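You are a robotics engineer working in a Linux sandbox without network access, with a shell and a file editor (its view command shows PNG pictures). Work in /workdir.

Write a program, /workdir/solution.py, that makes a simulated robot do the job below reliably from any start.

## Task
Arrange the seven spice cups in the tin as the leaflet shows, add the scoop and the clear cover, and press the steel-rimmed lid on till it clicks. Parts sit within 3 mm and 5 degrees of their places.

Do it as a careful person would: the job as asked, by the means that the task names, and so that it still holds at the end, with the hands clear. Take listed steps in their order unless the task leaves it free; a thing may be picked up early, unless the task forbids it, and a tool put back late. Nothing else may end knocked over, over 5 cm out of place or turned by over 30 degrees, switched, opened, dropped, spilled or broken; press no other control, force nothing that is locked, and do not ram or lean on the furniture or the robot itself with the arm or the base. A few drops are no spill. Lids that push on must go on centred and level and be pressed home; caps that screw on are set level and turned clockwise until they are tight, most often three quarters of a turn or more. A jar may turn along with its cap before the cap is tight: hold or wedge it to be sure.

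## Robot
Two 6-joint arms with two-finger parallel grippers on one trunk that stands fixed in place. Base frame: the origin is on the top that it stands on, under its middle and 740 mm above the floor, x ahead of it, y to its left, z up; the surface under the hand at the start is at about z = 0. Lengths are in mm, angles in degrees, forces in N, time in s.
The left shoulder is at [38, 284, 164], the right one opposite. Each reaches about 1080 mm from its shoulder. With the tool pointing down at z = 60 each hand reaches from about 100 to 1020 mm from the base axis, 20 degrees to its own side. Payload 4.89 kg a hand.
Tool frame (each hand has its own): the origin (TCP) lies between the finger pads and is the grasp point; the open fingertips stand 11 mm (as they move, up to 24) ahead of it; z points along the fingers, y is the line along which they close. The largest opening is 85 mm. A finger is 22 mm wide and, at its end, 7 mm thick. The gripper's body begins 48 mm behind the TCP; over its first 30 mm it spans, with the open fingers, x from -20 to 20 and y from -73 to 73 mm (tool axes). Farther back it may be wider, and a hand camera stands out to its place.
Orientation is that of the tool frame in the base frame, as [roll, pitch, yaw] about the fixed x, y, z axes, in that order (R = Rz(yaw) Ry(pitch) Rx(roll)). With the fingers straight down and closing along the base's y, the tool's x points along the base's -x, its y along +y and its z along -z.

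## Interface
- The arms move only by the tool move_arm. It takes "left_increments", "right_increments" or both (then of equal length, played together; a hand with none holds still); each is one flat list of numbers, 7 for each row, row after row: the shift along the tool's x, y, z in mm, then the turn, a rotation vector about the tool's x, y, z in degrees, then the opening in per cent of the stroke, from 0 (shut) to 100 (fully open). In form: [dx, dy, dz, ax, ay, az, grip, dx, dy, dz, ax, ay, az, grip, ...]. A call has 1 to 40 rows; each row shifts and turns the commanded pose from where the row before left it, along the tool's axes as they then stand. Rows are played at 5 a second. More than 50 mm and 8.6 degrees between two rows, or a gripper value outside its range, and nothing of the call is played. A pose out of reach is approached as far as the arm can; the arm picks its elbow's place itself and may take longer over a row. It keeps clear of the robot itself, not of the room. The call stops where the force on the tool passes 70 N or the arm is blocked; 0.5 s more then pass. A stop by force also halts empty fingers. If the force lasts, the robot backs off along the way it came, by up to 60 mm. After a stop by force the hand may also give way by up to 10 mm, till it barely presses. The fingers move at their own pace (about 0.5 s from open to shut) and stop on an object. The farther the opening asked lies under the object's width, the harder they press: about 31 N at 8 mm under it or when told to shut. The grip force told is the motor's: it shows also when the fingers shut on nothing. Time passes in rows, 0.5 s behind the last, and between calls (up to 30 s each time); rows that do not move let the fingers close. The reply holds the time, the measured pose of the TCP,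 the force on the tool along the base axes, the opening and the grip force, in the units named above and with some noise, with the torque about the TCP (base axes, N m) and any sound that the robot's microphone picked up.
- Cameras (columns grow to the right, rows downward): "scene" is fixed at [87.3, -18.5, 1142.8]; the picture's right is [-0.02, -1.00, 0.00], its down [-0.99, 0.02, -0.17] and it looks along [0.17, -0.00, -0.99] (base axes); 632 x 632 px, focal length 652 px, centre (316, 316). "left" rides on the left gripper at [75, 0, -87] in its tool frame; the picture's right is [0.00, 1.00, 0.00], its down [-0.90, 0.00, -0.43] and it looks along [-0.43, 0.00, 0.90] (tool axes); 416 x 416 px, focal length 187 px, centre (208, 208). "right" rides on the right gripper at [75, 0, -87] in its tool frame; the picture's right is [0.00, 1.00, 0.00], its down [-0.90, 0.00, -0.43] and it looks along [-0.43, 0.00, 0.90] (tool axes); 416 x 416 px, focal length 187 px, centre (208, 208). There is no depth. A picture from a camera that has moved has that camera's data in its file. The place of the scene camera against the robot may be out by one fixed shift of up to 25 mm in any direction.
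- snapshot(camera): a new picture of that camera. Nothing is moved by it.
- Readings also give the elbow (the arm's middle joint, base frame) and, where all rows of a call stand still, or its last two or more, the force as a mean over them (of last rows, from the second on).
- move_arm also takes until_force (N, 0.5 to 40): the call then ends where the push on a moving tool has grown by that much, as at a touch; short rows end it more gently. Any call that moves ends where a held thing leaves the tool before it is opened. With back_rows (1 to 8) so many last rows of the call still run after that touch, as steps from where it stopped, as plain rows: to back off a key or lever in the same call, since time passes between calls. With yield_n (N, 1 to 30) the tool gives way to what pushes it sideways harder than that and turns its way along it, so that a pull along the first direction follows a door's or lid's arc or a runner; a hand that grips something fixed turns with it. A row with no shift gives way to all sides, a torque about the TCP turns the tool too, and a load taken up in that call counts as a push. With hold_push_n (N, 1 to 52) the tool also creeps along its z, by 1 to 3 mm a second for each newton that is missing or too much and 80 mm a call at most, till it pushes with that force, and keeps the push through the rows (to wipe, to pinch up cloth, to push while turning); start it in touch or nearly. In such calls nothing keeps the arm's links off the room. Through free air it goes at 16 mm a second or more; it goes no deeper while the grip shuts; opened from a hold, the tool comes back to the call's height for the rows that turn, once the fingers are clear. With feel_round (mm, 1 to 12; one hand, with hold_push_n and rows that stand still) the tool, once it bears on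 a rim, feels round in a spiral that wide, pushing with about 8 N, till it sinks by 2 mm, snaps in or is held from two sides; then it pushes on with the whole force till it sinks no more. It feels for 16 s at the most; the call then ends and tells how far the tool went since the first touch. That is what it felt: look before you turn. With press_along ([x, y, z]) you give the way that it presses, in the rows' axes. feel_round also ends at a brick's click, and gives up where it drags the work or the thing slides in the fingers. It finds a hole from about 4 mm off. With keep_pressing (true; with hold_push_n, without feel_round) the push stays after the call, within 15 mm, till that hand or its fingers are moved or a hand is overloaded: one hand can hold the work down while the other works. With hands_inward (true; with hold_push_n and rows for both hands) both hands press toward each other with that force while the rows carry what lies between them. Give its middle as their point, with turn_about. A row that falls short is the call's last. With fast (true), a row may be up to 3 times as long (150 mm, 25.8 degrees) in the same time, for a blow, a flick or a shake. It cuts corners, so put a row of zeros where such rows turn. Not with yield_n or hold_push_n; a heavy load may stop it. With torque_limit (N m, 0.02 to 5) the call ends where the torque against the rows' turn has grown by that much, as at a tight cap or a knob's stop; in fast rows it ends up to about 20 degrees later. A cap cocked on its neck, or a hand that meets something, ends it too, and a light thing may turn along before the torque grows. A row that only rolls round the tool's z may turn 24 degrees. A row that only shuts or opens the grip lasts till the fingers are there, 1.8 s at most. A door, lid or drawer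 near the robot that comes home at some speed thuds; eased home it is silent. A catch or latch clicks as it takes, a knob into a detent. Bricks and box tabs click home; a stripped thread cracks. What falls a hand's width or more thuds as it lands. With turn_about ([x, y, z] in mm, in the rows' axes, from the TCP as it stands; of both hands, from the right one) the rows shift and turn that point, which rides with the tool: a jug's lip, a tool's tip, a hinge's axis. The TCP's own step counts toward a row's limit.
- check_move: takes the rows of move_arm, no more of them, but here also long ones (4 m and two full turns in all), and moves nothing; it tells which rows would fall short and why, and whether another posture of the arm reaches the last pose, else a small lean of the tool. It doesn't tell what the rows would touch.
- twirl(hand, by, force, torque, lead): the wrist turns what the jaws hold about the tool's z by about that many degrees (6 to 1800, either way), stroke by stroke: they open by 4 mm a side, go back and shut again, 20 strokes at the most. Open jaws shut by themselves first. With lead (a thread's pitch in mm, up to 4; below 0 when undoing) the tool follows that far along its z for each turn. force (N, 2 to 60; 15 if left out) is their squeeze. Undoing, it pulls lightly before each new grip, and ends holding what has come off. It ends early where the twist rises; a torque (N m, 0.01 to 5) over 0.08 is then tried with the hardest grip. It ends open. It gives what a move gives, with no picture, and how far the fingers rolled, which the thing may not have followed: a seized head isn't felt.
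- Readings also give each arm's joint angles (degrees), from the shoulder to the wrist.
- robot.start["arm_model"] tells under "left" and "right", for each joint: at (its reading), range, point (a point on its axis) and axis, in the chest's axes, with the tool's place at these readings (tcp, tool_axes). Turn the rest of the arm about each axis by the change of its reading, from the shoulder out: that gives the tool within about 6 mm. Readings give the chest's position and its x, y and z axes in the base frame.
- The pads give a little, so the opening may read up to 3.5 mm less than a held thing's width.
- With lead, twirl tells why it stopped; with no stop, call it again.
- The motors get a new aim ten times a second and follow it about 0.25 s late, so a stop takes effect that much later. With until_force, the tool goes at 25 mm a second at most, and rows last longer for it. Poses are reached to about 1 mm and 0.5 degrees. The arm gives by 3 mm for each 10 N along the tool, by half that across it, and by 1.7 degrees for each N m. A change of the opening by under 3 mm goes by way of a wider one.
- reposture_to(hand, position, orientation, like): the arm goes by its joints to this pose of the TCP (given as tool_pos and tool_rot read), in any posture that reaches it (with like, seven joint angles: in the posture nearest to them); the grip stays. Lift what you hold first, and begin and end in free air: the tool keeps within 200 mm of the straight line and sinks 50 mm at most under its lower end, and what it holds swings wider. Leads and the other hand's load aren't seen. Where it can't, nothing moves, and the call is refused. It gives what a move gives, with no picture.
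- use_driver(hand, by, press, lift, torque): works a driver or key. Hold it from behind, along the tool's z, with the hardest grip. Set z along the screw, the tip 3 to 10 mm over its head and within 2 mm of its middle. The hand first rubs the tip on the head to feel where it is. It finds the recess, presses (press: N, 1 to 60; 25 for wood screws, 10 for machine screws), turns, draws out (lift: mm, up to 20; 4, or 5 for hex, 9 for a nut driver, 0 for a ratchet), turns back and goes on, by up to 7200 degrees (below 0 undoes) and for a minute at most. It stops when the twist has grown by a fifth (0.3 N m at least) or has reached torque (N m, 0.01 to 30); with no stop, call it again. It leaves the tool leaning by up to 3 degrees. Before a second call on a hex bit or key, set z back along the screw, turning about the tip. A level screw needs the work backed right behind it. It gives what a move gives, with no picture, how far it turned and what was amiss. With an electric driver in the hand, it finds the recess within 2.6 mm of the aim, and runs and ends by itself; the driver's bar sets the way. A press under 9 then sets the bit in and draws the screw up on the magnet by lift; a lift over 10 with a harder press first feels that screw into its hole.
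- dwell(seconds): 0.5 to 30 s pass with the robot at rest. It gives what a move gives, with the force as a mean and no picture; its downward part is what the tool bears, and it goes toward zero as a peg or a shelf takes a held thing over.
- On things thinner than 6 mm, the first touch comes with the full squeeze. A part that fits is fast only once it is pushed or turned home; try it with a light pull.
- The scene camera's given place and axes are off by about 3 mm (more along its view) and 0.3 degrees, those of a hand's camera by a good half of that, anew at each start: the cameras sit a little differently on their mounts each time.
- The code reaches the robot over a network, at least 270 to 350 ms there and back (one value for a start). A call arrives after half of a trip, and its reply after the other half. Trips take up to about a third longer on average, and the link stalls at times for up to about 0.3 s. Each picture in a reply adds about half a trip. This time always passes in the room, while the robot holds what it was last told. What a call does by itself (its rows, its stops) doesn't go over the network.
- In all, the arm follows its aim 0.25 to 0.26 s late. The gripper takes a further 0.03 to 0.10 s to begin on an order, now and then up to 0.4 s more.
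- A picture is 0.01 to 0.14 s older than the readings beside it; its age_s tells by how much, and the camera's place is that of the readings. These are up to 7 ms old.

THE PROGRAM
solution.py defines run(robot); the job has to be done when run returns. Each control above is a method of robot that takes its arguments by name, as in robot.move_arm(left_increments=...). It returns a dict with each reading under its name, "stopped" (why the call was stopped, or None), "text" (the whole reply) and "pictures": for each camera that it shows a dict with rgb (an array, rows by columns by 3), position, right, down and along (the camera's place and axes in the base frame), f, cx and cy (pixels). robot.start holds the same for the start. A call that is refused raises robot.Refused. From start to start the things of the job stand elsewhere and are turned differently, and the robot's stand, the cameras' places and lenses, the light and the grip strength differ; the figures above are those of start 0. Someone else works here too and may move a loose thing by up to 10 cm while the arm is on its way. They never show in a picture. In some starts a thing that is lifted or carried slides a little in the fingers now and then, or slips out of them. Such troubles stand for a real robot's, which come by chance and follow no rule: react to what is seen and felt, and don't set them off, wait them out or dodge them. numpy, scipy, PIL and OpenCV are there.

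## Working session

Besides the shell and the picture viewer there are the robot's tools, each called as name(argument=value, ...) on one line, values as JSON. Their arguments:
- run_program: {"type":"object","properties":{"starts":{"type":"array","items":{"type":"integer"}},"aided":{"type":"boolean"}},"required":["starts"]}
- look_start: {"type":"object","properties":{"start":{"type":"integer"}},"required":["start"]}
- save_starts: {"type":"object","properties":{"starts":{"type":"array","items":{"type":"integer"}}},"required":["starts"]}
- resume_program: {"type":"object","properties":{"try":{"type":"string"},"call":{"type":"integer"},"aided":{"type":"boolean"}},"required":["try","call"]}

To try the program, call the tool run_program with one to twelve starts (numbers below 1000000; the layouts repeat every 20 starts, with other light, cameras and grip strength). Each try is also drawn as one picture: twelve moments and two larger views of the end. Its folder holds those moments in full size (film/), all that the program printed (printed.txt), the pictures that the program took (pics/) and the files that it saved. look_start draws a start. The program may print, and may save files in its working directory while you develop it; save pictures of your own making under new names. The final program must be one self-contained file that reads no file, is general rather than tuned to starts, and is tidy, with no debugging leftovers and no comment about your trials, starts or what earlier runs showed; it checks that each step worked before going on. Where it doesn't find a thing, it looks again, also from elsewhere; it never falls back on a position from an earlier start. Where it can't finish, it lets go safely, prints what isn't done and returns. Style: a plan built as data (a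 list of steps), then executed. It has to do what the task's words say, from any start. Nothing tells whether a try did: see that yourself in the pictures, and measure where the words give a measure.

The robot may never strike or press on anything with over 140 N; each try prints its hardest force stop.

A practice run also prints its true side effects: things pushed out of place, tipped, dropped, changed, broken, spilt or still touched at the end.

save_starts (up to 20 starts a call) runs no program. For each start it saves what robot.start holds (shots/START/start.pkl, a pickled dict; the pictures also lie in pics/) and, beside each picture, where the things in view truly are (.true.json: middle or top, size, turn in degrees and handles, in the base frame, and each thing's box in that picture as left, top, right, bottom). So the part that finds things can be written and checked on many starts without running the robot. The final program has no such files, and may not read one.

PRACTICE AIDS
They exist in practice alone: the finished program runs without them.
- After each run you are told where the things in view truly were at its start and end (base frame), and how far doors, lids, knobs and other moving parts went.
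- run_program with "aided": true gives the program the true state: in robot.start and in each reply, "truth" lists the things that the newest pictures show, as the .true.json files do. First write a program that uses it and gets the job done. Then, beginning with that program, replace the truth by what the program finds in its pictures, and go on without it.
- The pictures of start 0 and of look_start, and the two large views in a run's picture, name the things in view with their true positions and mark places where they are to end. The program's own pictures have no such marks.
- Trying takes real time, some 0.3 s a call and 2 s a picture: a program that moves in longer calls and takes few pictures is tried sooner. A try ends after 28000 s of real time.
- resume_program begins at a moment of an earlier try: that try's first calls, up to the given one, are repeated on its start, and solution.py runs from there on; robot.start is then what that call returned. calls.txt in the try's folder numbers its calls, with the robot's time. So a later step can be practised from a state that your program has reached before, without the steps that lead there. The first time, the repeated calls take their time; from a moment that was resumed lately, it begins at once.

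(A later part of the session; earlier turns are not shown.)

View /workdir/dev/m.png

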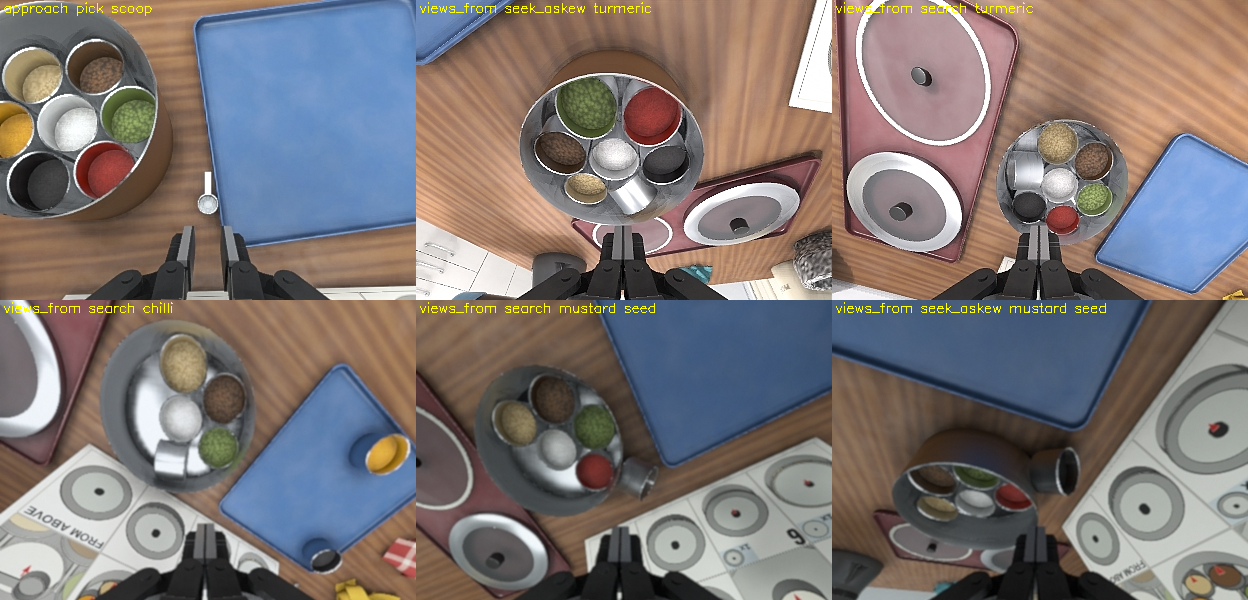

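```bash
cd /workdir/dev; ls; cat build.sh; wc -l src/*; cat src/a_head.py src/b_parts.py
```

```text
aided.py
ask.py
ask2.py
build.sh
col1.py
col2.py
col3.py
col4.py
col5.py
col6.py
cols.pk
data.py
devlog.py
drawlay.py
endcheck.py
ev.sh
final.py
inhand.py
ins.py
lay.py
layouts.pk
leaf.png
leaf.py
leaf2.py
lib.py
m.png
m2.png
mkdrops.py
mont.py
motion.py
mounts.pk
mounts2.pk
old
pics.py
probe1.py
probe10.py
probe2.py
probe3.py
probe4.py
probe5.py
probe6.py
probe7.py
probe8.py
probe9.py
rep.py
sheet.py
sheet0.png
sheet12.png
sheet18.png
sheet6.png
short.py
src
t1.py
t2.py
t3.py
t4.py
t5.py
t6.py
t7.py
t8.py
t9.py
tail.py
u1.py
u2.py
u3.py
u4.py
v0.py
vis.py
w1.py
w10.py
w2.py
w3.py
w4.py
w5.py
w6.py
w7.py
w8.py
w9.py
x_dropdata.py
x_drops.py
x_scoop.py
x_stage.py
#!/bin/bash
cd /workdir/dev; cat src/[a-e]_*.py > final.py
if [ "$1" = final ]; then cp final.py ../solution.py; else cat final.py tail.py $1 > ../solution.py; fi
python3 -m pyflakes final.py 2>/dev/null; python3 -m py_compile ../solution.py && wc -l final.py
   45 src/a_head.py
  132 src/b_parts.py
  281 src/c_vision.py
  192 src/d_motion.py
  560 src/e_job.py
 1210 total
"""Fills the round spice tin as its leaflet shows, and closes it.

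The hand cameras find the parts by their round rims and tell the spices apart by colour. Each step of PLAN
looks for its part, grips it, sets it down by touch and checks the result; a step that fails is tried again.
Lengths are in mm, angles in degrees, forces in N. Directions are measured from the base's x toward its y.
"""
from collections import Counter
from typing import Callable, NamedTuple

import cv2
import numpy as np
from scipy import ndimage
from scipy.optimize import least_squares, linear_sum_assignment
from scipy.signal import fftconvolve
from scipy.spatial.transform import Rotation


class Setback(Exception):
    """Something did not go as planned; the step may be tried again."""


def wrap(angle):
    return (angle + 180.0) % 360.0 - 180.0


def unit(angle):
    return np.stack([np.cos(np.radians(angle)), np.sin(np.radians(angle))], axis=-1)


def normed(v):
    return v / np.linalg.norm(v, axis=-1, keepdims=True)


def bearing(v):
    return float(np.degrees(np.arctan2(v[1], v[0])))


def at(xy, z):
    return np.array([xy[0], xy[1], z], float)


def apart(a, b):
    return float(np.hypot(a[0] - b[0], a[1] - b[1]))


# ---------------------------------------------------------------- the parts
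# A cue scores, along each spoke of a polar cut-out (axis 0 runs outward), how much a spot looks like a rim.

def whiteness_rise(lab, rgb):
    return ndimage.gaussian_filter1d(rgb.min(axis=2), 2.5, axis=0, order=1)


def whiteness_fall(lab, rgb):
    return -whiteness_rise(lab, rgb)


def colour_rise(lab, rgb):
    return ndimage.gaussian_filter1d(np.hypot(lab[..., 1], lab[..., 2]), 3.0, axis=0, order=1)


def bright_line(lab, rgb):
    ridge = -ndimage.gaussian_filter1d(rgb.min(axis=2), 3.75, axis=0, order=2)
    contrast = np.linalg.norm(ndimage.gaussian_filter1d(lab, 1.25, axis=0, order=1), axis=2)
    return np.sign(ridge) * np.sqrt(np.abs(ridge)) * ndimage.gaussian_filter1d(np.sqrt(contrast), 5.0, axis=0)


def any_line(lab, rgb):
    return np.abs(bright_line(lab, rgb))


class Rim(NamedTuple):
    radius: float
    height: float
    cue: Callable


class Shape(NamedTuple):
    rims: tuple         # its circles, with their heights over its foot
    height: float
    reach: float        # radius of the room that it takes
    match: float        # least outline score that counts as a sighting
    perches: tuple      # heights at which its foot can come to rest in or on the tin
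    bottom: float = 0.0     # of a hollow part: the height of what is seen inside


TIN = Shape((Rim(92.1, 71.0, colour_rise),), 72.0, 93.0, 0.45, ())
CUP = Shape((Rim(28.0, 40.6, any_line),), 42.0, 29.0, 0.40, (46.0,), 24.0)
SCOOP = Shape((Rim(10.35, 15.6, bright_line),), 16.0, 35.0, 0.50, (28.0, 46.0), 1.5)
COVER = Shape((Rim(88.3, 3.2, whiteness_fall), Rim(81.9, 3.2, whiteness_rise)), 21.0, 88.0, 0.55, (46.0, 72.0))
LID = Shape((Rim(96.2, 14.2, colour_rise), Rim(69.9, 15.8, whiteness_rise)), 38.0, 97.0, 0.45, (61.0, 72.0))

# Each spice in dim and in bright light, as log(L + 16), a / (L + 16), b / (L + 16) of its Lab colour.
SPICES = {
    "salt": ((4.40, 0.01, 0.03), (4.70, 0.00, 0.02)),
    "sesame": ((4.35, 0.04, 0.30), (4.62, 0.00, 0.29)),
    "cumin": ((3.87, 0.14, 0.26), (4.10, 0.14, 0.26)),
    "fennel": ((4.17, -0.20, 0.39), (4.40, -0.19, 0.39)),
    "chilli": ((3.98, 0.68, 0.41), (4.22, 0.68, 0.41)),
    "mustard seed": ((3.60, 0.03, 0.02), (3.92, 0.02, 0.03)),
    "turmeric": ((4.38, 0.15, 0.69), (4.68, -0.06, 0.57)),
}
SPICE_SPREAD = np.array([0.15, 0.04, 0.05])
SHAPES = {"tin": TIN, **dict.fromkeys(SPICES, CUP), "scoop": SCOOP, "cover": COVER, "lid": LID}

HANDLE_SPAN, HANDLE_WIDTH = (13.0, 34.0), 7.0   # of the scoop, from the middle of its bowl
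GROUND = 2.0                                    # between the table's top and a tray's floor
UP = np.array([0.0, 0.0, 1.0])


class Place(NamedTuple):
    foot: np.ndarray        # the middle of a part's underside; of the scoop, of its bowl
    heading: float = 0.0    # the direction of the scoop's handle
    up: np.ndarray = UP     # its axis

    @property
    def tilt(self):
        return np.degrees(np.arccos(min(1.0, self.up[2])))

    def above(self, height):
        return self.foot + height * self.up


# ---------------------------------------------------------------- the plan

class Grip(NamedTuple):
    out: float          # from the part's axis to the pinch, along the heading at which it is taken
    under: float        # from the part's top down to the pinch
    past: float         # from the pinch on to the fingertips
    opening: float      # on the way to the part
    width: float        # when it is held
    release: float
    turns: tuple        # yaws of the hand against that heading
    leans: tuple = (0.0,)           # of the hand against the part's axis
    slant: float = 0.0              # the lean of the hand that suits it best
    seating: tuple = (-7.0, 5.0)    # the lowest and the highest that it is let go at, from its place


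WALL = Grip(out=26.4, under=7.0, past=7.0, opening=15.0, width=5.0, release=8.4, turns=(90.0, -90.0), seating=(-7.0, 11.0))
WALL_TOP = WALL._replace(under=5.0)
BODY = Grip(out=0.0, under=18.0, past=14.0, opening=69.0, width=58.5, release=69.0, turns=(180.0,),
            leans=(0.0, -15.0, -30.0, -45.0, -60.0, -75.0, -90.0))
# Only one corner of each finger dips into the salt cup with the scoop, so that they have room to open there.
HANDLE = Grip(out=24.5, under=1.0, past=0.0, opening=18.0, width=7.0, release=10.3, turns=(180.0,),
              leans=(-30.0,), slant=-30.0, seating=(0.5, 7.0))
BOWL = Grip(out=0.0, under=5.0, past=5.0, opening=34.0, width=21.0, release=30.0, turns=(0.0, 180.0))
BOWL_TOP = BOWL._replace(out=10.0, under=1.5, past=2.0, opening=26.0)
BOWL_FOOT = BOWL._replace(under=15.0, past=7.0, turns=(180.0,), leans=(-60.0, -75.0, -90.0))
COVER_KNOB = Grip(out=0.0, under=6.5, past=6.5, opening=40.0, width=19.5, release=35.0, turns=(0.0,),
                  leans=(0.0, 8.0, -8.0, 15.0, -15.0))
LID_KNOB = COVER_KNOB._replace(under=7.5, opening=48.0, width=27.5, release=45.0)
ANY_WAY = tuple(range(0, 360, 30))


class Step(NamedTuple):
    part: str
    direction: float    # of its place, from the middle of the tin
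    distance: float
    floor: float        # the height of its foot there
    grip: Grip
    headings: tuple     # at which it may go in; a cup's leave the outer finger a gap between the other cups
    presses: tuple = ()


PLAN = [
    Step("salt", 0.0, 0.0, 4.0, WALL, ANY_WAY),
    Step("sesame", -150.0, 60.0, 4.0, WALL, (110.0,)),
    Step("cumin", 150.0, 60.0, 4.0, WALL, (50.0,)),
    Step("fennel", 90.0, 60.0, 4.0, WALL, (-10.0,)),
    Step("chilli", 30.0, 60.0, 4.0, WALL, (-70.0,)),
    Step("mustard seed", -30.0, 60.0, 4.0, WALL, (-130.0,)),
    Step("turmeric", -90.0, 60.0, 4.0, WALL_TOP, (-13.5, -166.5)),
    Step("scoop", 90.0, 12.0, 28.0, HANDLE, (-90.0,)),
    Step("cover", 0.0, 0.0, 46.0, COVER_KNOB, ANY_WAY),
    Step("lid", 0.0, 0.0, 61.0, LID_KNOB, ANY_WAY, presses=(12.0, 17.0, 22.0, 28.0, 35.0)),
]
```

```bash
cd /workdir/dev; cat src/c_vision.py
```

```text
# ---------------------------------------------------------------- seeing

SPOKES = 120


class View:
    """One picture of a hand camera, with the fingers masked out."""

    def __init__(self, picture, opening, mount):
        self.picture = picture
        self.rgb = picture["rgb"].astype(np.float32) / 255.0
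        self.lab = cv2.cvtColor(self.rgb, cv2.COLOR_RGB2Lab)
        self.f, self.centre = picture["f"], np.array([picture["cx"], picture["cy"]]) - 0.5
        rows, cols = np.indices(self.rgb.shape[:2])
        across, down = np.abs(cols - self.centre[0]) / self.f, (rows - self.centre[1]) / self.f
        fingers = (down > 0.055) & (across < 0.067 + 0.0046 * opening + 0.35 * down)
        links = (down > 0.285) & (across < -0.12 + 0.0064 * opening + 1.5 * down)
        self.clear = np.pad(~(fingers | links)[2:-2, 2:-2], 2).astype(np.float32)
        self.remount(mount)

    def remount(self, mount):
        """Corrects the camera's given place by a shift and a turn in its own axes."""
        axes = np.array([self.picture[name] for name in ("right", "down", "along")])
        self.origin = self.picture["position"] + mount[:3] @ axes
        self.axes = Rotation.from_rotvec(mount[3:], degrees=True).as_matrix() @ axes

    def pixels(self, points):
        local = (points - self.origin) @ self.axes.T
        return local[..., :2] / np.maximum(local[..., 2:], 1.0) * self.f + self.centre

    def sample(self, image, points):
        where = np.clip(self.pixels(points), -9.0, 9999.0).astype(np.float32)
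        return cv2.remap(image, where, None, cv2.INTER_LINEAR)

    def shows(self, points):
        return self.sample(self.clear, points) > 0.99

    def edge_field(self, blur):
        """The directions of the picture's edges as doubled angles (cosine, sine), and where it is clear."""
        gy, gx = np.gradient(self.lab, axis=(0, 1))
        xx, yy, xy = (cv2.GaussianBlur(g.sum(axis=2), (0, 0), 0.7) for g in (gx * gx, gy * gy, gx * gy))
        edges = np.dstack([xx - yy, 2.0 * xy]) * (self.clear / (xx + yy + 9.0))[..., None]
        return np.dstack([cv2.GaussianBlur(edges, (0, 0), blur), self.clear])

    def trace(self, place, rim, span):
        """Pixels on a rim, sought within span of where it is expected, and their weights."""
        radii = rim.radius + np.arange(-span - 2.0, span + 2.1, 0.2)
        points = polar_grid(place, rim.height, radii, SPOKES)
        lab, rgb = (ndimage.gaussian_filter1d(self.sample(image, points), 0.7, axis=1, mode="wrap")
                    for image in (self.lab, self.rgb))
        points, response = points[10:-10], rim.cue(lab, rgb)[10:-10]
        best, strength = response.argmax(axis=0), response.max(axis=0)
        good = self.shows(points).all(axis=0) & (best > 0) & (best < len(response) - 1) & (strength > 0)
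        if not good.any():
            return np.zeros((0, 2)), np.zeros(0)
        weights = np.minimum(1.0, strength[good] / np.median(strength[good]))
        return self.pixels(points[best, np.arange(SPOKES)][good]), weights

    def misses(self, pixels, place, rim):
        """How far outside the rim the rays of these pixels pass."""
        rays = np.column_stack([(pixels - self.centre) / self.f, np.ones(len(pixels))]) @ self.axes
        to_middle = place.above(rim.height) - self.origin
        return np.linalg.norm(rays * (to_middle @ place.up / (rays @ place.up))[:, None] - to_middle, axis=1) - rim.radius


def polar_grid(place, height, radii, spokes):
    """Points on circles round a part's axis."""
    across = normed(np.cross([0.0, 1.0, 0.0], place.up))
    directions = unit(np.arange(spokes) * 360.0 / spokes) @ np.array([across, np.cross(place.up, across)])
    return place.above(height) + np.asarray(radii)[:, None, None] * directions


class EdgeMap:
    """The directions of the edges that some views show on one level plane, as doubled complex angles."""

    def __init__(self, views, centre, half, z, pitch):
        half = np.broadcast_to(half, 2)
        x, y = np.meshgrid(*(centre[k] + np.arange(-half[k], half[k], pitch) for k in (0, 1)), indexing="ij")
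        self.points, self.pitch = np.dstack([x, y, np.full_like(x, z)]), pitch
        self.edges, self.weight = np.zeros(x.shape, complex), np.zeros(x.shape)
        for view in views:
            gx, gy = np.gradient(view.sample(view.lab, self.points), axis=(0, 1))
            xx, yy, xy = (cv2.GaussianBlur(g.sum(axis=2), (0, 0), 0.8) for g in (gx * gx, gy * gy, gx * gy))
            rays = self.points - view.origin
            weight = view.shows(self.points) * (rays[..., 2] / np.linalg.norm(rays, axis=2)) ** 4
            self.edges += weight * (xx - yy + 2j * xy) / (xx + yy + (1.7 * pitch) ** 2)
            self.weight += weight

    def circles(self, shape, count):
        """The places where the rims of a shape match best, as (score, xy)."""
        normals = np.exp(2j * np.pi * np.arange(720) / 720)
        size = int(shape.rims[0].radius / self.pitch) + 2
        kernel, share = np.zeros((2 * size + 1,) * 2, complex), np.zeros((2 * size + 1,) * 2)
        for rim in shape.rims:
            cells = tuple(np.round(part * rim.radius / self.pitch).astype(int) + size for part in (normals.real, normals.imag))
            np.add.at(kernel, cells, np.conj(normals ** 2))
            np.add.at(share, cells, 1.0)
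        scores = fftconvolve(self.edges, kernel, "same").real / (fftconvolve(self.weight, share, "same") + 0.15 * share.sum())
        found = []
        for _ in range(count):
            best = np.unravel_index(scores.argmax(), scores.shape)
            found.append((scores[best], self.points[best][:2]))
            scores[np.linalg.norm(self.points - self.points[best], axis=2) < shape.rims[0].radius] = -1.0
        return found

    def handle(self, bowl):
        """How well a scoop's handle matches at this bowl, and its direction."""
        angles = np.arange(0.0, 360.0, 0.5)
        along, across = unit(angles)[:, None], unit(angles + 90.0)[:, None]
        scores = []
        for side in (-0.5, 0.5):
            edge = bowl[:2] + np.linspace(*HANDLE_SPAN, 30)[:, None] * along + side * HANDLE_WIDTH * across
            cells = np.moveaxis(edge - self.points[0, 0, :2], 2, 0) / self.pitch
            edges, weight = (ndimage.map_coordinates(m, cells, order=1).mean(axis=1) for m in (self.edges, self.weight))
            scores.append(-(edges * np.exp(-2j * np.radians(angles))).real / (weight + 0.15))
        scores = ndimage.gaussian_filter1d(np.mean(scores, axis=0) + np.min(scores, axis=0), 3.0, mode="wrap") / 2.0
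        return scores.max(), angles[scores.argmax()]


def fit_rims(views, shape, start, askew=False):
    """Refines a part's place, if askew also its tilt and from farther off; tells what share of its rims fits."""
    def moved(shift):
        return Place(start.foot + shift[:3], start.heading, normed(start.up + at(shift[3:], 0.0)) if askew else start.up)

    def misses(shift):
        place = moved(shift)
        rims = [weights * view.misses(pixels, place, rim) for view, rim, pixels, weights in traces]
        return np.concatenate(rims + [shift * [0.005, 0.005, 0.02 if askew else 0.2, 0.5, 0.5]])

    radius, shift, limits = shape.rims[0].radius, np.zeros(5), np.full(5, np.inf if askew else 9.0)
    for span in [*np.sqrt(radius) * np.array([1.5, 1.0, 0.7, 0.5])] * askew + [min(3.0, radius / 5.0), 2.0, 1.5]:
        traces = [(view, rim, *view.trace(moved(shift), rim, span)) for view in views for rim in shape.rims]
        solution = least_squares(misses, shift, bounds=(-limits, limits), loss="cauchy", f_scale=max(0.4, span / 7.0))
        shift = solution.x
    place = moved(shift)
    if shape is SCOOP:
        place = place._replace(heading=EdgeMap(views, place.foot, 40.0, place.above(shape.height)[2], 0.35).handle(place.foot)[1])
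    return place, np.sum(np.abs(solution.fun[:-5]) < 0.6) / (SPOKES * len(traces))


def stands_level(views, shape, place):
    place, share = fit_rims(views, shape, place, askew=True)
    return share > 0.56 and np.radians(place.tilt) * shape.rims[0].radius < 2.3


def fit_mount(views, tin):
    """The camera's place on its hand, from views of the tin from all sides; also the least share of rim that fits."""
    rim, guess = TIN.rims[0], np.concatenate([np.zeros(6), tin.foot[:2]])

    def misses(guess):
        for view in views:
            view.remount(guess[:6])
        return [weights * view.misses(pixels, Place(at(guess[6:], 0.0)), rim) for view, (pixels, weights) in zip(views, traces)]

    for view in views:
        view.remount(guess[:6])
    for span in (8.0, 5.0, 3.0, 2.0):
        traces = [view.trace(Place(at(guess[6:], 0.0)), rim, span) for view in views]
        guess = least_squares(lambda g: np.concatenate(misses(g) + [0.5 * g[:3], 4.0 * g[3:6]]), guess,
                              loss="cauchy", f_scale=0.5).x
        shares = [np.sum(np.abs(miss) < 0.6) / SPOKES for miss in misses(guess)]
    return guess[:6], min(shares)


def spice_misfits(views, place):
    """How unlike each spice, in spreads, the filling of a cup looks from the view most nearly over it."""
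    points = polar_grid(place, CUP.height - 6.0, np.arange(2.0, 17.0, 2.0), 24)
    views = [view for view in views if view.shows(points).mean() > 0.5]
    if not views:
        return np.full(len(SPICES), 99.0)
    view = max(views, key=lambda view: normed(view.origin - place.foot) @ place.up)
    light, a, b = np.median(view.sample(view.lab, points)[view.shows(points)], axis=0) + [16.0, 0.0, 0.0]
    offsets = [np.log(light), a / light, b / light] - np.array(list(SPICES.values()))
    return np.linalg.norm(offsets / SPICE_SPREAD, axis=2).min(axis=1)


def recognise(parts, views, centre, half, floors=(GROUND,), taken=()):
    """The places of some parts of one shape that stand level within half of a centre, where no cup has taken the spot."""
    shape, candidates = SHAPES[parts[0]], []
    for floor in floors:
        z = floor + shape.rims[0].height
        edges = EdgeMap(views, centre, np.add(half, shape.reach), z, max(0.7, (views[0].origin[2] - z) / 250.0))
        for score, xy in edges.circles(shape, {CUP: 14, SCOOP: 30}.get(shape, 1)):
            heading = 0.0
            if shape is SCOOP:
                handle, heading = edges.handle(xy)
                score = 0.6 * score + 0.4 * handle
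            if score >= shape.match and all(apart(xy, foot) > CUP.reach or abs(floor - foot[2]) > 12.0 for foot in taken):
                candidates.append((score, Place(at(xy, floor), heading)))
    merits = np.zeros((len(parts), len(candidates)))
    for k, (score, place) in enumerate(candidates):
        merits[:, k] = score
        if shape is CUP:
            misfits = dict(zip(SPICES, spice_misfits(views, place)))
            limit = min([6.0] + [misfits[spice] + 2.0 for spice in SPICES if spice not in parts])
            merits[:, k] = [(score - 0.05 * misfits[part]) * (misfits[part] < limit) for part in parts]
    return {parts[row]: fit_rims(views, shape, candidates[k][1])[0]
            for row, k in zip(*linear_sum_assignment(merits, maximize=True)) if merits[row, k] > 0.0}


def outline(shape, away, over, count):
    """A part's outline in pieces, for eyes at (away, 0, over) in its axes: middles, runs, and which are in sight."""
    cos, sin = unit((np.arange(count) + 0.5) * 360.0 / count).T
    radius, facing = shape.rims[0].radius, cos * away > shape.rims[0].radius
    circles = [(rim.radius, rim.height, facing | (over > rim.height)) for rim in shape.rims]
    pieces = []
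    if shape.bottom:
        share = (shape.height - shape.bottom) / np.maximum(over - shape.bottom, 1e-3)
        at_mouth = np.hypot((1.0 - share) * radius * cos + share * away, (1.0 - share) * radius * sin)
        circles += [(radius + 0.8, 0.0, facing | (over < 0.0)), (0.94 * radius, shape.bottom, (share < 1.0) & (at_mouth < radius))]
        for side in (-radius - 0.8, radius + 0.8):
            pieces.append(line((0.1 * radius, side, 0.0), (0.1 * radius, side, shape.height), away > radius, count // 4))
    for r, z, seen in circles:
        pieces.append((np.column_stack([r * cos, r * sin, np.full(count, z)]),
                       np.column_stack([-sin, cos, np.zeros(count)]) * 2.0 * np.pi * r / count, seen.T))
    return pieces


def line(start, end, seen, count):
    points = np.linspace(start, end, 2 * count + 1)
    return points[1::2], np.diff(points[::2], axis=0), np.repeat(seen, count, axis=1).T


def outline_scores(views, fields, shape, feet, frames, count):
    """How well a part's outline matches the edges in some views, for many feet and frames (axes in columns)."""
    total, weight = 0.0, 1.9 * shape.rims[0].radius * len(views)
    for view, field in zip(views, fields):
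        foot, own = ((feet - view.origin) @ view.axes.T).astype(np.float32), (view.axes @ frames).astype(np.float32)
        up = own[..., 2]
        over = -np.sum(foot * up, axis=1, keepdims=True)
        away = np.linalg.norm(foot + over * up, axis=1, keepdims=True)
        toward = -(foot + over * up) / away
        groups = [(np.dstack([toward, np.cross(up, toward), up]), outline(shape, away, over, count))]
        if shape is SCOOP:
            groups.append((own, [line(*[(end, side * HANDLE_WIDTH, shape.height - 1.0) for end in HANDLE_SPAN],
                                      away > 0.0, count // 3) for side in (-0.5, 0.5)]))
        for axes, pieces in groups:
            middles, runs, seen = (np.concatenate(part, dtype=np.float32).T for part in zip(*pieces))
            (x, y, z), (dx, dy, dz) = np.moveaxis(foot[..., None] + axes @ middles, 1, 0), np.moveaxis(axes @ runs, 1, 0)
            x, y = x / z, y / z
            dx, dy = dx - x * dz, dy - y * dz
            edges = cv2.remap(field, (np.dstack([x, y]) * view.f + view.centre).astype(np.float32), None, cv2.INTER_LINEAR)
            length = np.hypot(dx, dy) + 1e-3
            total += np.sum(seen * (edges[..., 0] * (dy * dy - dx * dx) - edges[..., 1] * 2.0 * dx * dy) / length, axis=1)
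            weight += np.sum(seen * edges[..., 2] * length, axis=1)
    return total / weight


def recognise_askew(shape, views, centre, half, taken, tin):
    """The place and tilt at which a part's outline matches best, and that match: random guesses, bred round the best."""
    random, radius = np.random.default_rng(len(views)), shape.rims[0].radius
    pivot = shape.height / 2.0 if shape.bottom else shape.rims[0].height
    count = int(200_000 + 30.0 * half ** 2 * (3.0 if shape is SCOOP else 1.0))
    middles = at(centre, 0.0) + random.uniform((-half, -half, 0.0), (half, half, 55.0 if shape is SCOOP else 100.0), (count, 3))
    angles = random.uniform((0.0, -0.1 if shape.bottom else 0.8, 0.0), (2.0 * np.pi, 1.0, 2.0 * np.pi), (count, 3))
    angles[:, 1] = np.arccos(angles[:, 1])
    frames = Rotation.from_euler("ZYZ", angles).as_matrix()
    for stage, spread in enumerate(min(1.0, radius / 18.0) * np.array([3.0, 2.4, 1.8, 1.2, 0.7, 0.4, 0.25])):
        turn = spread / np.clip(radius, 20.0, 70.0)
        if stage:
            jitter = random.normal(size=(10 * len(middles), 6)) * (np.arange(10 * len(middles)) % 10 > 0)[:, None]
            middles = np.repeat(middles, 10, axis=0) + jitter[:, :3] * spread * [1.0, 1.0, 1.5]
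            frames = Rotation.from_rotvec(jitter[:, 3:] * turn).as_matrix() @ np.repeat(frames, 10, axis=0)
        ups = frames[..., 2]
        lowest = middles[:, 2] - pivot * np.abs(ups[:, 2]) - radius * np.hypot(ups[:, 0], ups[:, 1])
        borne = np.linalg.norm((middles - tin)[:, :2], axis=1) < TIN.reach + radius
        free = (lowest > -4.0) & (lowest < np.where(borne, TIN.height + 4.0, 17.0))
        for foot in taken:
            free &= np.linalg.norm(middles - foot - CUP.height / 2.0 * UP, axis=1) > min(38.0, 1.4 * radius)
        middles, frames, ups = middles[free], frames[free], ups[free]
        fields = [view.edge_field(0.8 * spread) for view in views]
        pieces = (12 if stage < 2 else 24) * (1 if shape.bottom else 2)
        scores = np.concatenate([outline_scores(views, fields, shape, (middles[k:k + 4000] - pivot * ups[k:k + 4000]),
                                                frames[k:k + 4000], pieces) for k in range(0, len(middles), 4000)])
        order = np.argsort(-scores)[:50_000]
        cells = np.round(np.column_stack([middles[order] / spread, ups[order] / turn]) / 2.5)
        order = order[np.sort(np.unique(cells, axis=0, return_index=True)[1])[:int(6000 * 0.55 ** stage)]]
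        middles, frames, scores = middles[order], frames[order], scores[order]
    return Place(middles[0] - pivot * frames[0, :, 2], bearing(frames[0, :, 0]), frames[0, :, 2]), scores[0]
```

```bash
cd /workdir/dev; cat src/d_motion.py
```

```text
# ---------------------------------------------------------------- moving

STROKE = 85.0
TIP = 24.0              # from the TCP to the ends of nearly shut fingers
WRIST_OFFSET = 127.5    # of the wrist, sideways from the plane in which the arm bends
TRAVEL_Z = 150.0        # the empty hand passes over all parts at this height
BACK = 500.0            # the leaflet stands behind about this x


class Pose(NamedTuple):
    """The hand, fingers down. Its camera is on the side away from yaw, and lean tips the fingers toward yaw."""
    p: np.ndarray
    yaw: float
    lean: float = 0.0

    @property
    def rot(self):
        return Rotation.from_euler("xyz", [180.0, self.lean, 180.0 + self.yaw], degrees=True).as_matrix()

    def shifted(self, xy=(0.0, 0.0), z=0.0):
        return self._replace(p=self.p + at(xy, z))

    def backed(self, distance):
        return self._replace(p=self.p - distance * self.rot[:, 2])

    def at_least(self, z):
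        return self._replace(p=at(self.p, max(self.p[2], z)))


class Arm:
    """One arm. Rows add to the commanded pose, so that is tracked in aim and aim_rot."""

    def __init__(self, robot, side):
        self.robot, self.side, self.reply = robot, side, robot.start
        self.sign = 1.0 if side == "left" else -1.0
        self.base = np.add(robot.start["arm_model"][side]["point"][0][:2], robot.start["chest position"][:2])
        self.aim, self.aim_rot, self.opening = self.pos, self.rot, 0.0
        self.mount, self.calibrated, self.parked = np.zeros(6), False, False

    @property
    def pos(self):
        return np.array(self.reply[f"{self.side}_tool_pos"])

    @property
    def rot(self):
        return Rotation.from_euler("xyz", self.reply[f"{self.side}_tool_rot"], degrees=True).as_matrix()

    @property
    def width(self):
        return self.reply[f"{self.side}_width"]

    @property
    def pose(self):
        return Pose(self.aim, bearing(self.aim_rot[:, 1]) - 90.0, np.degrees(np.arcsin(-self.aim_rot[2, 0])))

    def look(self):
        return View(self.robot.snapshot(camera=self.side)["pictures"][self.side], self.width, self.mount)

    def relaxed_yaw(self, p):
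        """The hand's yaw at a point with the last joint in the middle of its range."""
        offset = np.degrees(np.arcsin(min(1.0, WRIST_OFFSET / apart(p, self.base))))
        return bearing(p[:2] - self.base) + self.sign * offset

    def pose_over(self, xy, z, twist):
        """A pose over a point, or as near to that as is easily reached."""
        p = at(self.base + np.clip(apart(xy, self.base), 270.0, 850.0) * unit(bearing(xy[:2] - self.base)), z)
        return Pose(p, self.relaxed_yaw(p) + twist)

    def strain(self, pose):
        """A cost for poses near the ends of the arm's ranges, or with the camera or the wrist near the leaflet."""
        wrist = pose.backed(250.0).p
        radius = apart(wrist, self.base)
        twist = abs(wrap(pose.yaw - self.relaxed_yaw(pose.p)))
        excess = [300.0 - radius, 248.0 - radius, radius - 800.0, radius - 880.0, twist - 120.0, twist - 168.0,
                  max(pose.p[0] + 100.0 * pose.rot[0, 0], wrist[0]) - BACK, wrist[0] - max(pose.p[0], BACK + 30.0)]
        return np.maximum(excess, 0.0) @ [2.0, 15.0, 3.0, 15.0, 1.0, 30.0, 3.0, 100.0] + 0.05 * twist

    def swing(self, start, end, pieces=6):
        """Poses on an arc round the arm's base, along which the last joint stays in range, kept in front of the leaflet."""
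        def polar(pose):
            twist = wrap(pose.yaw - self.relaxed_yaw(pose.p))
            return bearing(pose.p[:2] - self.base), apart(pose.p, self.base), pose.p[2], twist, pose.lean

        poses = []
        for angle, radius, z, twist, lean in np.linspace(polar(start), polar(end), pieces + 1):
            p = at(np.minimum(self.base + radius * unit(angle), (BACK, np.inf)), z)
            poses.append(Pose(p, self.relaxed_yaw(p) + twist, lean))
        return poses + [end]

    def route(self, end):
        up = self.pose.at_least(TRAVEL_Z)
        return [up, *self.swing(up, end.at_least(TRAVEL_Z)), end]

    def rows(self, poses, step, turn=8.0):
        rows, p, rot = [], self.aim, self.aim_rot
        for pose in poses:
            spin = Rotation.from_matrix(rot.T @ pose.rot).as_rotvec(degrees=True)
            count = int(np.ceil(max(np.linalg.norm(pose.p - p) / step, np.linalg.norm(spin) / turn, 1e-6)))
            for _ in range(count):
                rows.append([*(rot.T @ (pose.p - p) / count), *(spin / count)])
                rot = rot @ Rotation.from_rotvec(spin / count, degrees=True).as_matrix()
            p = pose.p
        return rows

    def increments(self, rows):
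        return {f"{self.side}_increments": [float(v) for row in rows for v in (*row, self.opening / STROKE * 100.0)]}

    def play(self, rows, **options):
        """Plays rows; tells whether they ran to their end."""
        for first in range(0, len(rows), 40):
            self.reply = self.robot.move_arm(**self.increments(rows[first:first + 40]), **options)
            if self.reply["stopped"]:
                return False
        return True

    def can_follow(self, poses):
        return "fall short" not in self.robot.check_move(**self.increments(self.rows(poses, 1000.0, 120.0)))["text"]

    def follow(self, poses, step=45.0):
        for stretch in (poses, poses[-1:], poses[-1:]):
            ran = self.play(self.rows(stretch, step))
            turned = np.degrees(Rotation.from_matrix(self.rot.T @ poses[-1].rot).magnitude())
            if ran and np.linalg.norm(self.pos - poses[-1].p) < 3.5 and turned < 1.2:
                return self.arrived(poses[-1])
            setback = self.fell_short()
            if not ran:
                break
        raise setback

    def arrived(self, pose):
        """Takes a pose for the aim, trimmed by half of what the hand is off, so that errors do not add up."""
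        self.aim, self.aim_rot = pose.p + 0.5 * (self.pos - pose.p), pose.rot

    def fell_short(self):
        """Takes the measured pose for the aim, and tells what stopped the hand."""
        self.aim, self.aim_rot = self.pos, self.rot
        return Setback((self.reply["stopped"] or f"the {self.side} hand did not get where it was sent").split(";")[0])

    def travel(self, pose):
        poses = self.route(pose)
        if not self.can_follow(poses):
            raise Setback(f"the {self.side} hand has no way to {np.round(pose.p)}")
        self.follow(poses)

    def feel(self, poses, force=4.0, step=3.0):
        """Creeps through poses; tells whether the hand touched something."""
        for pose in poses:
            start = self.aim
            ran = self.play(self.rows([pose], step), until_force=force)
            if not ran and "force on the tool changed" in self.reply["stopped"]:
                way = normed(pose.p - start)
                self.aim = start + way * ((self.pos - start) @ way)
                return True
            if not ran or np.linalg.norm(self.pos - pose.p) > 4.5:
                raise self.fell_short()
            self.arrived(pose)
        return False

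    def rise(self, z):
        """Straight up: slowly out from between things, then faster."""
        self.follow([self.pose.at_least(min(z, self.aim[2] + 20.0))], 4.0)
        self.follow([self.pose.at_least(z)], 12.0)

    def grip(self, opening):
        self.opening = opening
        self.play([[0.0] * 6] * 3)

    def press(self, force):
        """Pushes straight down; tells whether a click was heard."""
        self.play([[0.0] * 6] * 6, hold_push_n=force, press_along=[float(v) for v in -self.aim_rot[2]])
        return "snap" in str(self.reply.get("heard"))

    def sweep(self, stops):
        """Swings through stops given as (direction, distance, height) from the arm's base."""
        poses = [self.pose.at_least(TRAVEL_Z + 50.0)]
        for angle, radius, z in stops:
            poses += self.swing(poses[-1], self.pose_over(self.base + radius * unit(angle), z, 0.0))
        self.follow(poses)

    def park(self):
        """Stands the arm upright, out of the other one's way."""
        if not self.parked:
            angle = bearing(self.aim[:2] - self.base)
            self.sweep([(angle, 450.0, 480.0), (angle, 300.0, 690.0), (-self.sign * 115.0, 300.0, 690.0)])
            self.parked = True

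    def unpark(self):
        if self.parked:
            self.parked = False
            self.sweep([(-self.sign * 45.0, 300.0, 690.0), (-self.sign * 45.0, 450.0, 300.0)])
```

```bash
cd /workdir/dev; sed -n 1,290p src/e_job.py
```

```text
# ---------------------------------------------------------------- the job

TABLE_MIDDLE, TABLE_HALF = (330.0, 0.0), (300.0, 520.0)
SURVEY_Z = 260.0
SURVEYS = [     # x, y and yaw of the right hand; the second tour sees everything from elsewhere
    [(450, -330, 0), (470, -330, -150), (480, -80, 160), (480, 130, 180), (460, 330, 180), (380, 330, 50),
     (230, 330, 30), (180, 150, 20), (370, 80, 0), (230, -60, 0), (300, -240, 0)],
    [(400, -420, -90), (400, -200, -90), (400, 20, -90), (400, 230, -90), (400, 330, -100), (200, 300, -90),
     (200, 80, -90), (230, -130, -90)],
]
CALIBRATION = [(-120.0, 150.0), (-30.0, 115.0), (60.0, 150.0), (150.0, 115.0)]    # twist and height over the tin
INSPECTION = [(-135.0, 150.0), (-45.0, 150.0), (45.0, 150.0), (135.0, 150.0)]
STATION_GAPS = (65.0, 25.0)     # of the fingertips over a part, where the hand looks at it on its way down
LOOK_ROUND = 130.0      # a part is sought this far round its last place
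CARRY_FOOT = 88.0       # clears the tin even if the load slides in the fingers
STEEPEST = 65.0         # lean of the hand; a fallen part that is raised so far rights itself
CUP_SPACING = 59.5
NUDGE_REACH = 14.35     # from a cup's middle to the TCP, when the side of the shut fingers meets its wall
FINE, FAIR, ALLOWED = (1.6, 3.0), (2.3, 3.5), (3.0, 5.0)    # mm and degrees off a part's place
TRIES = 14


class Hold(NamedTuple):
    """One way to hold a part."""
    part: str
    grip: Grip
    turn: float
    lean: float

    @property
    def depth(self):
        return self.grip.under + self.grip.past

    @property
    def rise(self):
        """The height of the TCP over the foot of the upright part."""
        return self.pose(Place(np.zeros(3)), 0.0).p[2]

    @property
    def overhang(self):
        """How much of the part the camera has to see behind the TCP."""
        if self.part != "scoop":
            return 12.0
        return self.grip.out + HANDLE_SPAN[0] if self.turn else HANDLE_SPAN[1] - self.grip.out

    def pose(self, place, heading):
        yaw = heading + self.turn
        lean = self.lean - np.degrees(np.arctan2(place.up[:2] @ unit(yaw), place.up[2]))
        pinch = place.above(SHAPES[self.part].height - self.grip.under) + at(self.grip.out * unit(heading), 0.0)
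        return Pose(pinch, yaw, max(lean, -STEEPEST)).backed(TIP - self.grip.past)

    def place(self, pose):
        heading, pinch = pose.yaw - self.turn, pose.backed(self.grip.past - TIP).p
        return Place(pinch - at(self.grip.out * unit(heading), SHAPES[self.part].height - self.grip.under), heading)


class Job:
    def __init__(self, robot):
        self.robot = robot
        self.arms = {side: Arm(robot, side) for side in ("left", "right")}
        self.arm, self.acquainted = self.arms["right"], False
        self.seen, self.lost = {}, set(SHAPES)      # the last place of each part; parts that are not there now
        self.homes = {}                             # where the round parts were first taken from
        self.phase = 0.0                            # the turn of the arrangement in the tin
        self.measured = False                       # the tin and its contents, by this arm and since the last touch
        self.load = None                            # the hold in use and the pose at which it was taken
        self.closed = []                            # cover and lid, once they are on
        self.failed_picks = []
        self.tries, self.corrections = Counter(), Counter()

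    # ---- following the plan

    def execute(self):
        """Works at the first step that is not done, until all are or one has used up its tries."""
        while steps := self.remaining():
            step = steps[0]
            if self.tries[step.part] == TRIES:
                return
            self.tries[step.part] += 1
            try:
                self.perform(step)
            except (Setback, self.robot.Refused) as trouble:
                print(f"{step.part}: {trouble}")
                self.recover()

    def remaining(self):
        return [step for step in PLAN if not self.is_done(step)]

    def is_done(self, step):
        """A part that is hard to correct, or has been corrected already, is given more of the task's tolerance."""
        part = step.part
        if SHAPES[part] in (COVER, LID):
            return part in self.closed
        if self.closed:
            return True
        if part in self.lost or not self.in_tin(part) or self.is_astray(step):
            return False
        hard = part == "scoop" or part == "salt" and self.in_tin("scoop")
        return np.all(self.error(step) <= (FINE, FINE, FAIR, FAIR, ALLOWED)[min(4, self.corrections[part] + 2 * hard)])

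    def is_astray(self, step):
        """Whether a part has fallen over, or lies in or on the tin so that it has to be taken away first."""
        part, shape = step.part, SHAPES[step.part]
        if part in self.lost or part in self.closed:
            return False
        if shape in (COVER, LID):
            return apart(self.seen[part].foot, self.seen["tin"].foot) < TIN.reach + shape.reach - 5.0
        place = self.seen[part]
        misplaced = abs(place.foot[2] - step.floor) > 6.0 or self.error(step)[0] > (45.0 if shape is CUP else 8.0)
        return place.tilt > 0.0 or self.in_tin(part) and misplaced

    def goal(self, step):
        xy = self.seen["tin"].foot[:2] + step.distance * unit(self.phase + step.direction)
        return Place(at(xy, step.floor), self.phase + step.headings[0])

    def error(self, step):
        """How far a part is from its place, in mm and degrees."""
        place, goal = self.seen[step.part], self.goal(step)
        return np.array([apart(place.foot, goal.foot), abs(wrap(place.heading - goal.heading)) * (step.part == "scoop")])

    def in_tin(self, part):
        return part in self.seen and apart(self.seen[part].foot, self.seen["tin"].foot) < TIN.reach

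    def perform(self, step):
        """Does the next thing that a step needs."""
        part = step.part
        if not self.acquainted:
            self.get_acquainted()
        if part in self.lost:
            self.search(part)
        if strays := [other for other in PLAN if self.is_astray(other)]:
            self.set_aside(max(strays, key=lambda other: self.seen[other.part].foot[2]))
        elif "tin" in self.lost:
            self.search("tin")
        elif not self.measured:
            self.inspect()
        elif part == "salt" and self.in_tin("scoop"):
            self.set_aside(next(other for other in PLAN if other.part == "scoop"))
        elif SHAPES[part] is CUP and self.in_tin(part):
            self.nudge(step)
        else:
            self.bring(step)

    def bring(self, step):
        """Takes a part to its place in the tin and checks it there."""
        part = step.part
        choice = self.choose(part, [step.grip], self.goal(step), self.phase + np.array(step.headings), measure=True)
        if choice is None and part == "scoop":
            return self.set_aside(step)
        if choice is None:
            raise Setback("neither hand can bring it to the tin")
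        hold, pick_heading, set_heading = choice
        self.corrections[part] += self.in_tin(part)
        self.pick(hold, pick_heading)
        target = hold.pose(self.clear_of_cups(step), set_heading)
        self.carry(hold, target)
        self.seat(hold, self.last_look(hold, target))
        clicked = any(self.arm.press(force) for force in step.presses)
        self.let_go()
        if step.presses and not clicked:
            raise Setback("no click was heard")
        if SHAPES[part] in (COVER, LID):
            self.closed.append(part)
        else:
            self.inspect()

    def set_aside(self, step):
        """Stands a part upright outside the tin, where one of about its size stood."""
        part, tilted = step.part, self.seen[step.part].tilt > 0.0
        if part == "scoop":
            grips = [BOWL, BOWL_FOOT] if tilted else [HANDLE, BOWL_TOP] if self.in_tin(part) else [BOWL]
        else:
            grips = [BODY] if tilted and SHAPES[part] is CUP else [step.grip]

        def cost(foot):
            return (min(self.cost_over(arm, foot) for arm in self.arms.values())
                    + 10.0 * max(0.0, SHAPES[part].reach + 45.0 + 40.0 * tilted - self.room(part, foot)))

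        spots = [foot for name, foot in self.homes.items() if abs(SHAPES[name].reach - SHAPES[part].reach) < 10.0
                 and apart(foot, self.seen["tin"].foot) > TIN.reach]
        if not spots:
            raise Setback(f"there is no free spot for the {part}")
        goal = Place(min(spots, key=cost))
        choice = self.choose(part, grips, goal, step.headings if part == "scoop" and not tilted else ANY_WAY, measure=False)
        if choice is None:
            raise Setback(f"neither hand can take the {part}")
        hold, pick_heading, set_heading = choice
        self.pick(hold, pick_heading)
        self.carry(hold, hold.pose(goal, set_heading))
        self.arm.feel([hold.pose(goal, set_heading).shifted(z=z) for z in (30.0, -8.0)])
        self.let_go()
        if tilted:
            self.lost.add(part)

    def recover(self):
        """Puts back what the hand holds and takes the hand up."""
        self.measured = False
        for go_back in (True, False):
            try:
                if self.load:
                    self.put_back(go_back)
                self.arm.rise(TRAVEL_Z)
                return
            except Setback as trouble:
                print(f"while letting go: {trouble}")

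    def put_back(self, go_back):
        hold, origin = self.load
        if go_back and self.holds(hold):
            self.carry(hold, origin)
        if self.holds(hold):
            self.arm.feel([self.arm.pose._replace(p=at(self.arm.aim, hold.rise - 6.0))])
        self.lost.add(hold.part)
        self.let_go()

    # ---- choosing the arm and the hold

    def use(self, arm):
        for other in self.arms.values():
            if other is not arm:
                other.park()
        self.measured &= arm is self.arm
        self.arm = arm
        arm.unpark()

    def cost_over(self, arm, foot):
        return arm.strain(Pose(foot, arm.relaxed_yaw(foot))) + 40.0 * (arm is not self.arm)

    def room(self, part, xy):
        """The distance from a point to the nearest other part; inside the tin or a cup, to its wall."""
        gaps = {name: apart(xy, place.foot) - SHAPES[name].reach for name, place in self.seen.items() if name != part}
        return min(abs(gap) if SHAPES[name] in (TIN, CUP) else gap for name, gap in gaps.items())

    def cost_of(self, arm, hold, pose):
        """The arm's strain at a pose, its lean, and the lack of room for its fingers and, when it leans far, for its body."""
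        fingers = [pose.p + pose.rot @ (x, side * (hold.grip.opening + 15.0), 0.0) for x in (-11.0, 11.0) for side in (-0.5, 0.5)]
        body = [pose.backed(distance).p for distance in (70.0, 140.0) if abs(pose.lean) > 35.0]
        tightness = (max(0.0, 35.0 - min(self.room(hold.part, p) for p in fingers))
                     + sum(max(0.0, 70.0 - self.room(hold.part, p)) for p in body))
        return arm.strain(pose) + 12.0 * abs(pose.lean - hold.grip.slant) + 6.0 * tightness

    def options(self, arm, part, grips, goal, set_headings):
        """All ways for an arm to move a part, as (cost, hold, heading to take it at, heading to set it at), best first."""
        place, options = self.seen[part], []
        headings = [place.heading] if part == "scoop" and not place.tilt else bearing(place.up) + np.arange(0.0, 360.0, 10.0)
        for hold in (Hold(part, grip, turn, lean) for grip in grips for turn in grip.turns for lean in grip.leans):
            set_cost, set_heading = min((self.cost_of(arm, hold, hold.pose(goal, heading)), heading) for heading in set_headings)
            for heading in headings:
                pose = hold.pose(place, heading)
                failures = sum(failed == hold and abs(wrap(yaw - pose.yaw)) < 25.0 for failed, yaw in self.failed_picks)
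                if failures < 3 and abs(pose.lean) < 40.0:
                    cost = (set_cost + self.cost_of(arm, hold, pose) + 12.0 * abs(pose.lean - hold.grip.slant)
                            + 1500.0 * abs(pose.rot[:, 1] @ place.up) + 100.0 * (failures + grips.index(hold.grip))
                            + 40.0 * (arm is not self.arm))
                    options.append((cost, hold, heading, set_heading))
        return sorted((option for option in options if option[0] < 3000.0), key=lambda option: option[0])

    def choose(self, part, grips, goal, set_headings, measure):
        """Readies the arm best placed to move a part, and gives the best way that it can do, if any."""
        ranked = [(options, arm) for arm in self.arms.values()
                  if (options := self.options(arm, part, grips, goal, set_headings))]
        for options, arm in sorted(ranked, key=lambda entry: entry[0][0][0]):
            self.use(arm)
            if measure and not self.measured:
                self.inspect()
            for _, hold, pick_heading, set_heading in options[:40]:
                grasp = hold.pose(self.seen[part], pick_heading)
                poses = self.station(hold, grasp, STATION_GAPS[0]), grasp, hold.pose(goal, set_heading)
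                if all(arm.can_follow(arm.route(pose.shifted(z=-3.0))) for pose in poses):
                    return hold, pick_heading, set_heading
        return None

    # ---- finding and measuring

    def tour(self, stations):
        self.use(self.arms["right"])
        return self.views_from([Pose(at((x, y), SURVEY_Z), yaw) for x, y, yaw in stations])

    def views_from(self, poses):
        views, self.arm.opening = [], 0.0
        for pose in poses:
            if self.arm.can_follow(self.arm.route(pose)):
                self.arm.follow(self.arm.route(pose))
                views.append(self.arm.look())
        return views

    def note(self, found):
        """Takes sightings in; what lies in the tin moves with it."""
        if "tin" in found and "tin" in self.seen:
            shift = at(found["tin"].foot - self.seen["tin"].foot, 0.0)
```

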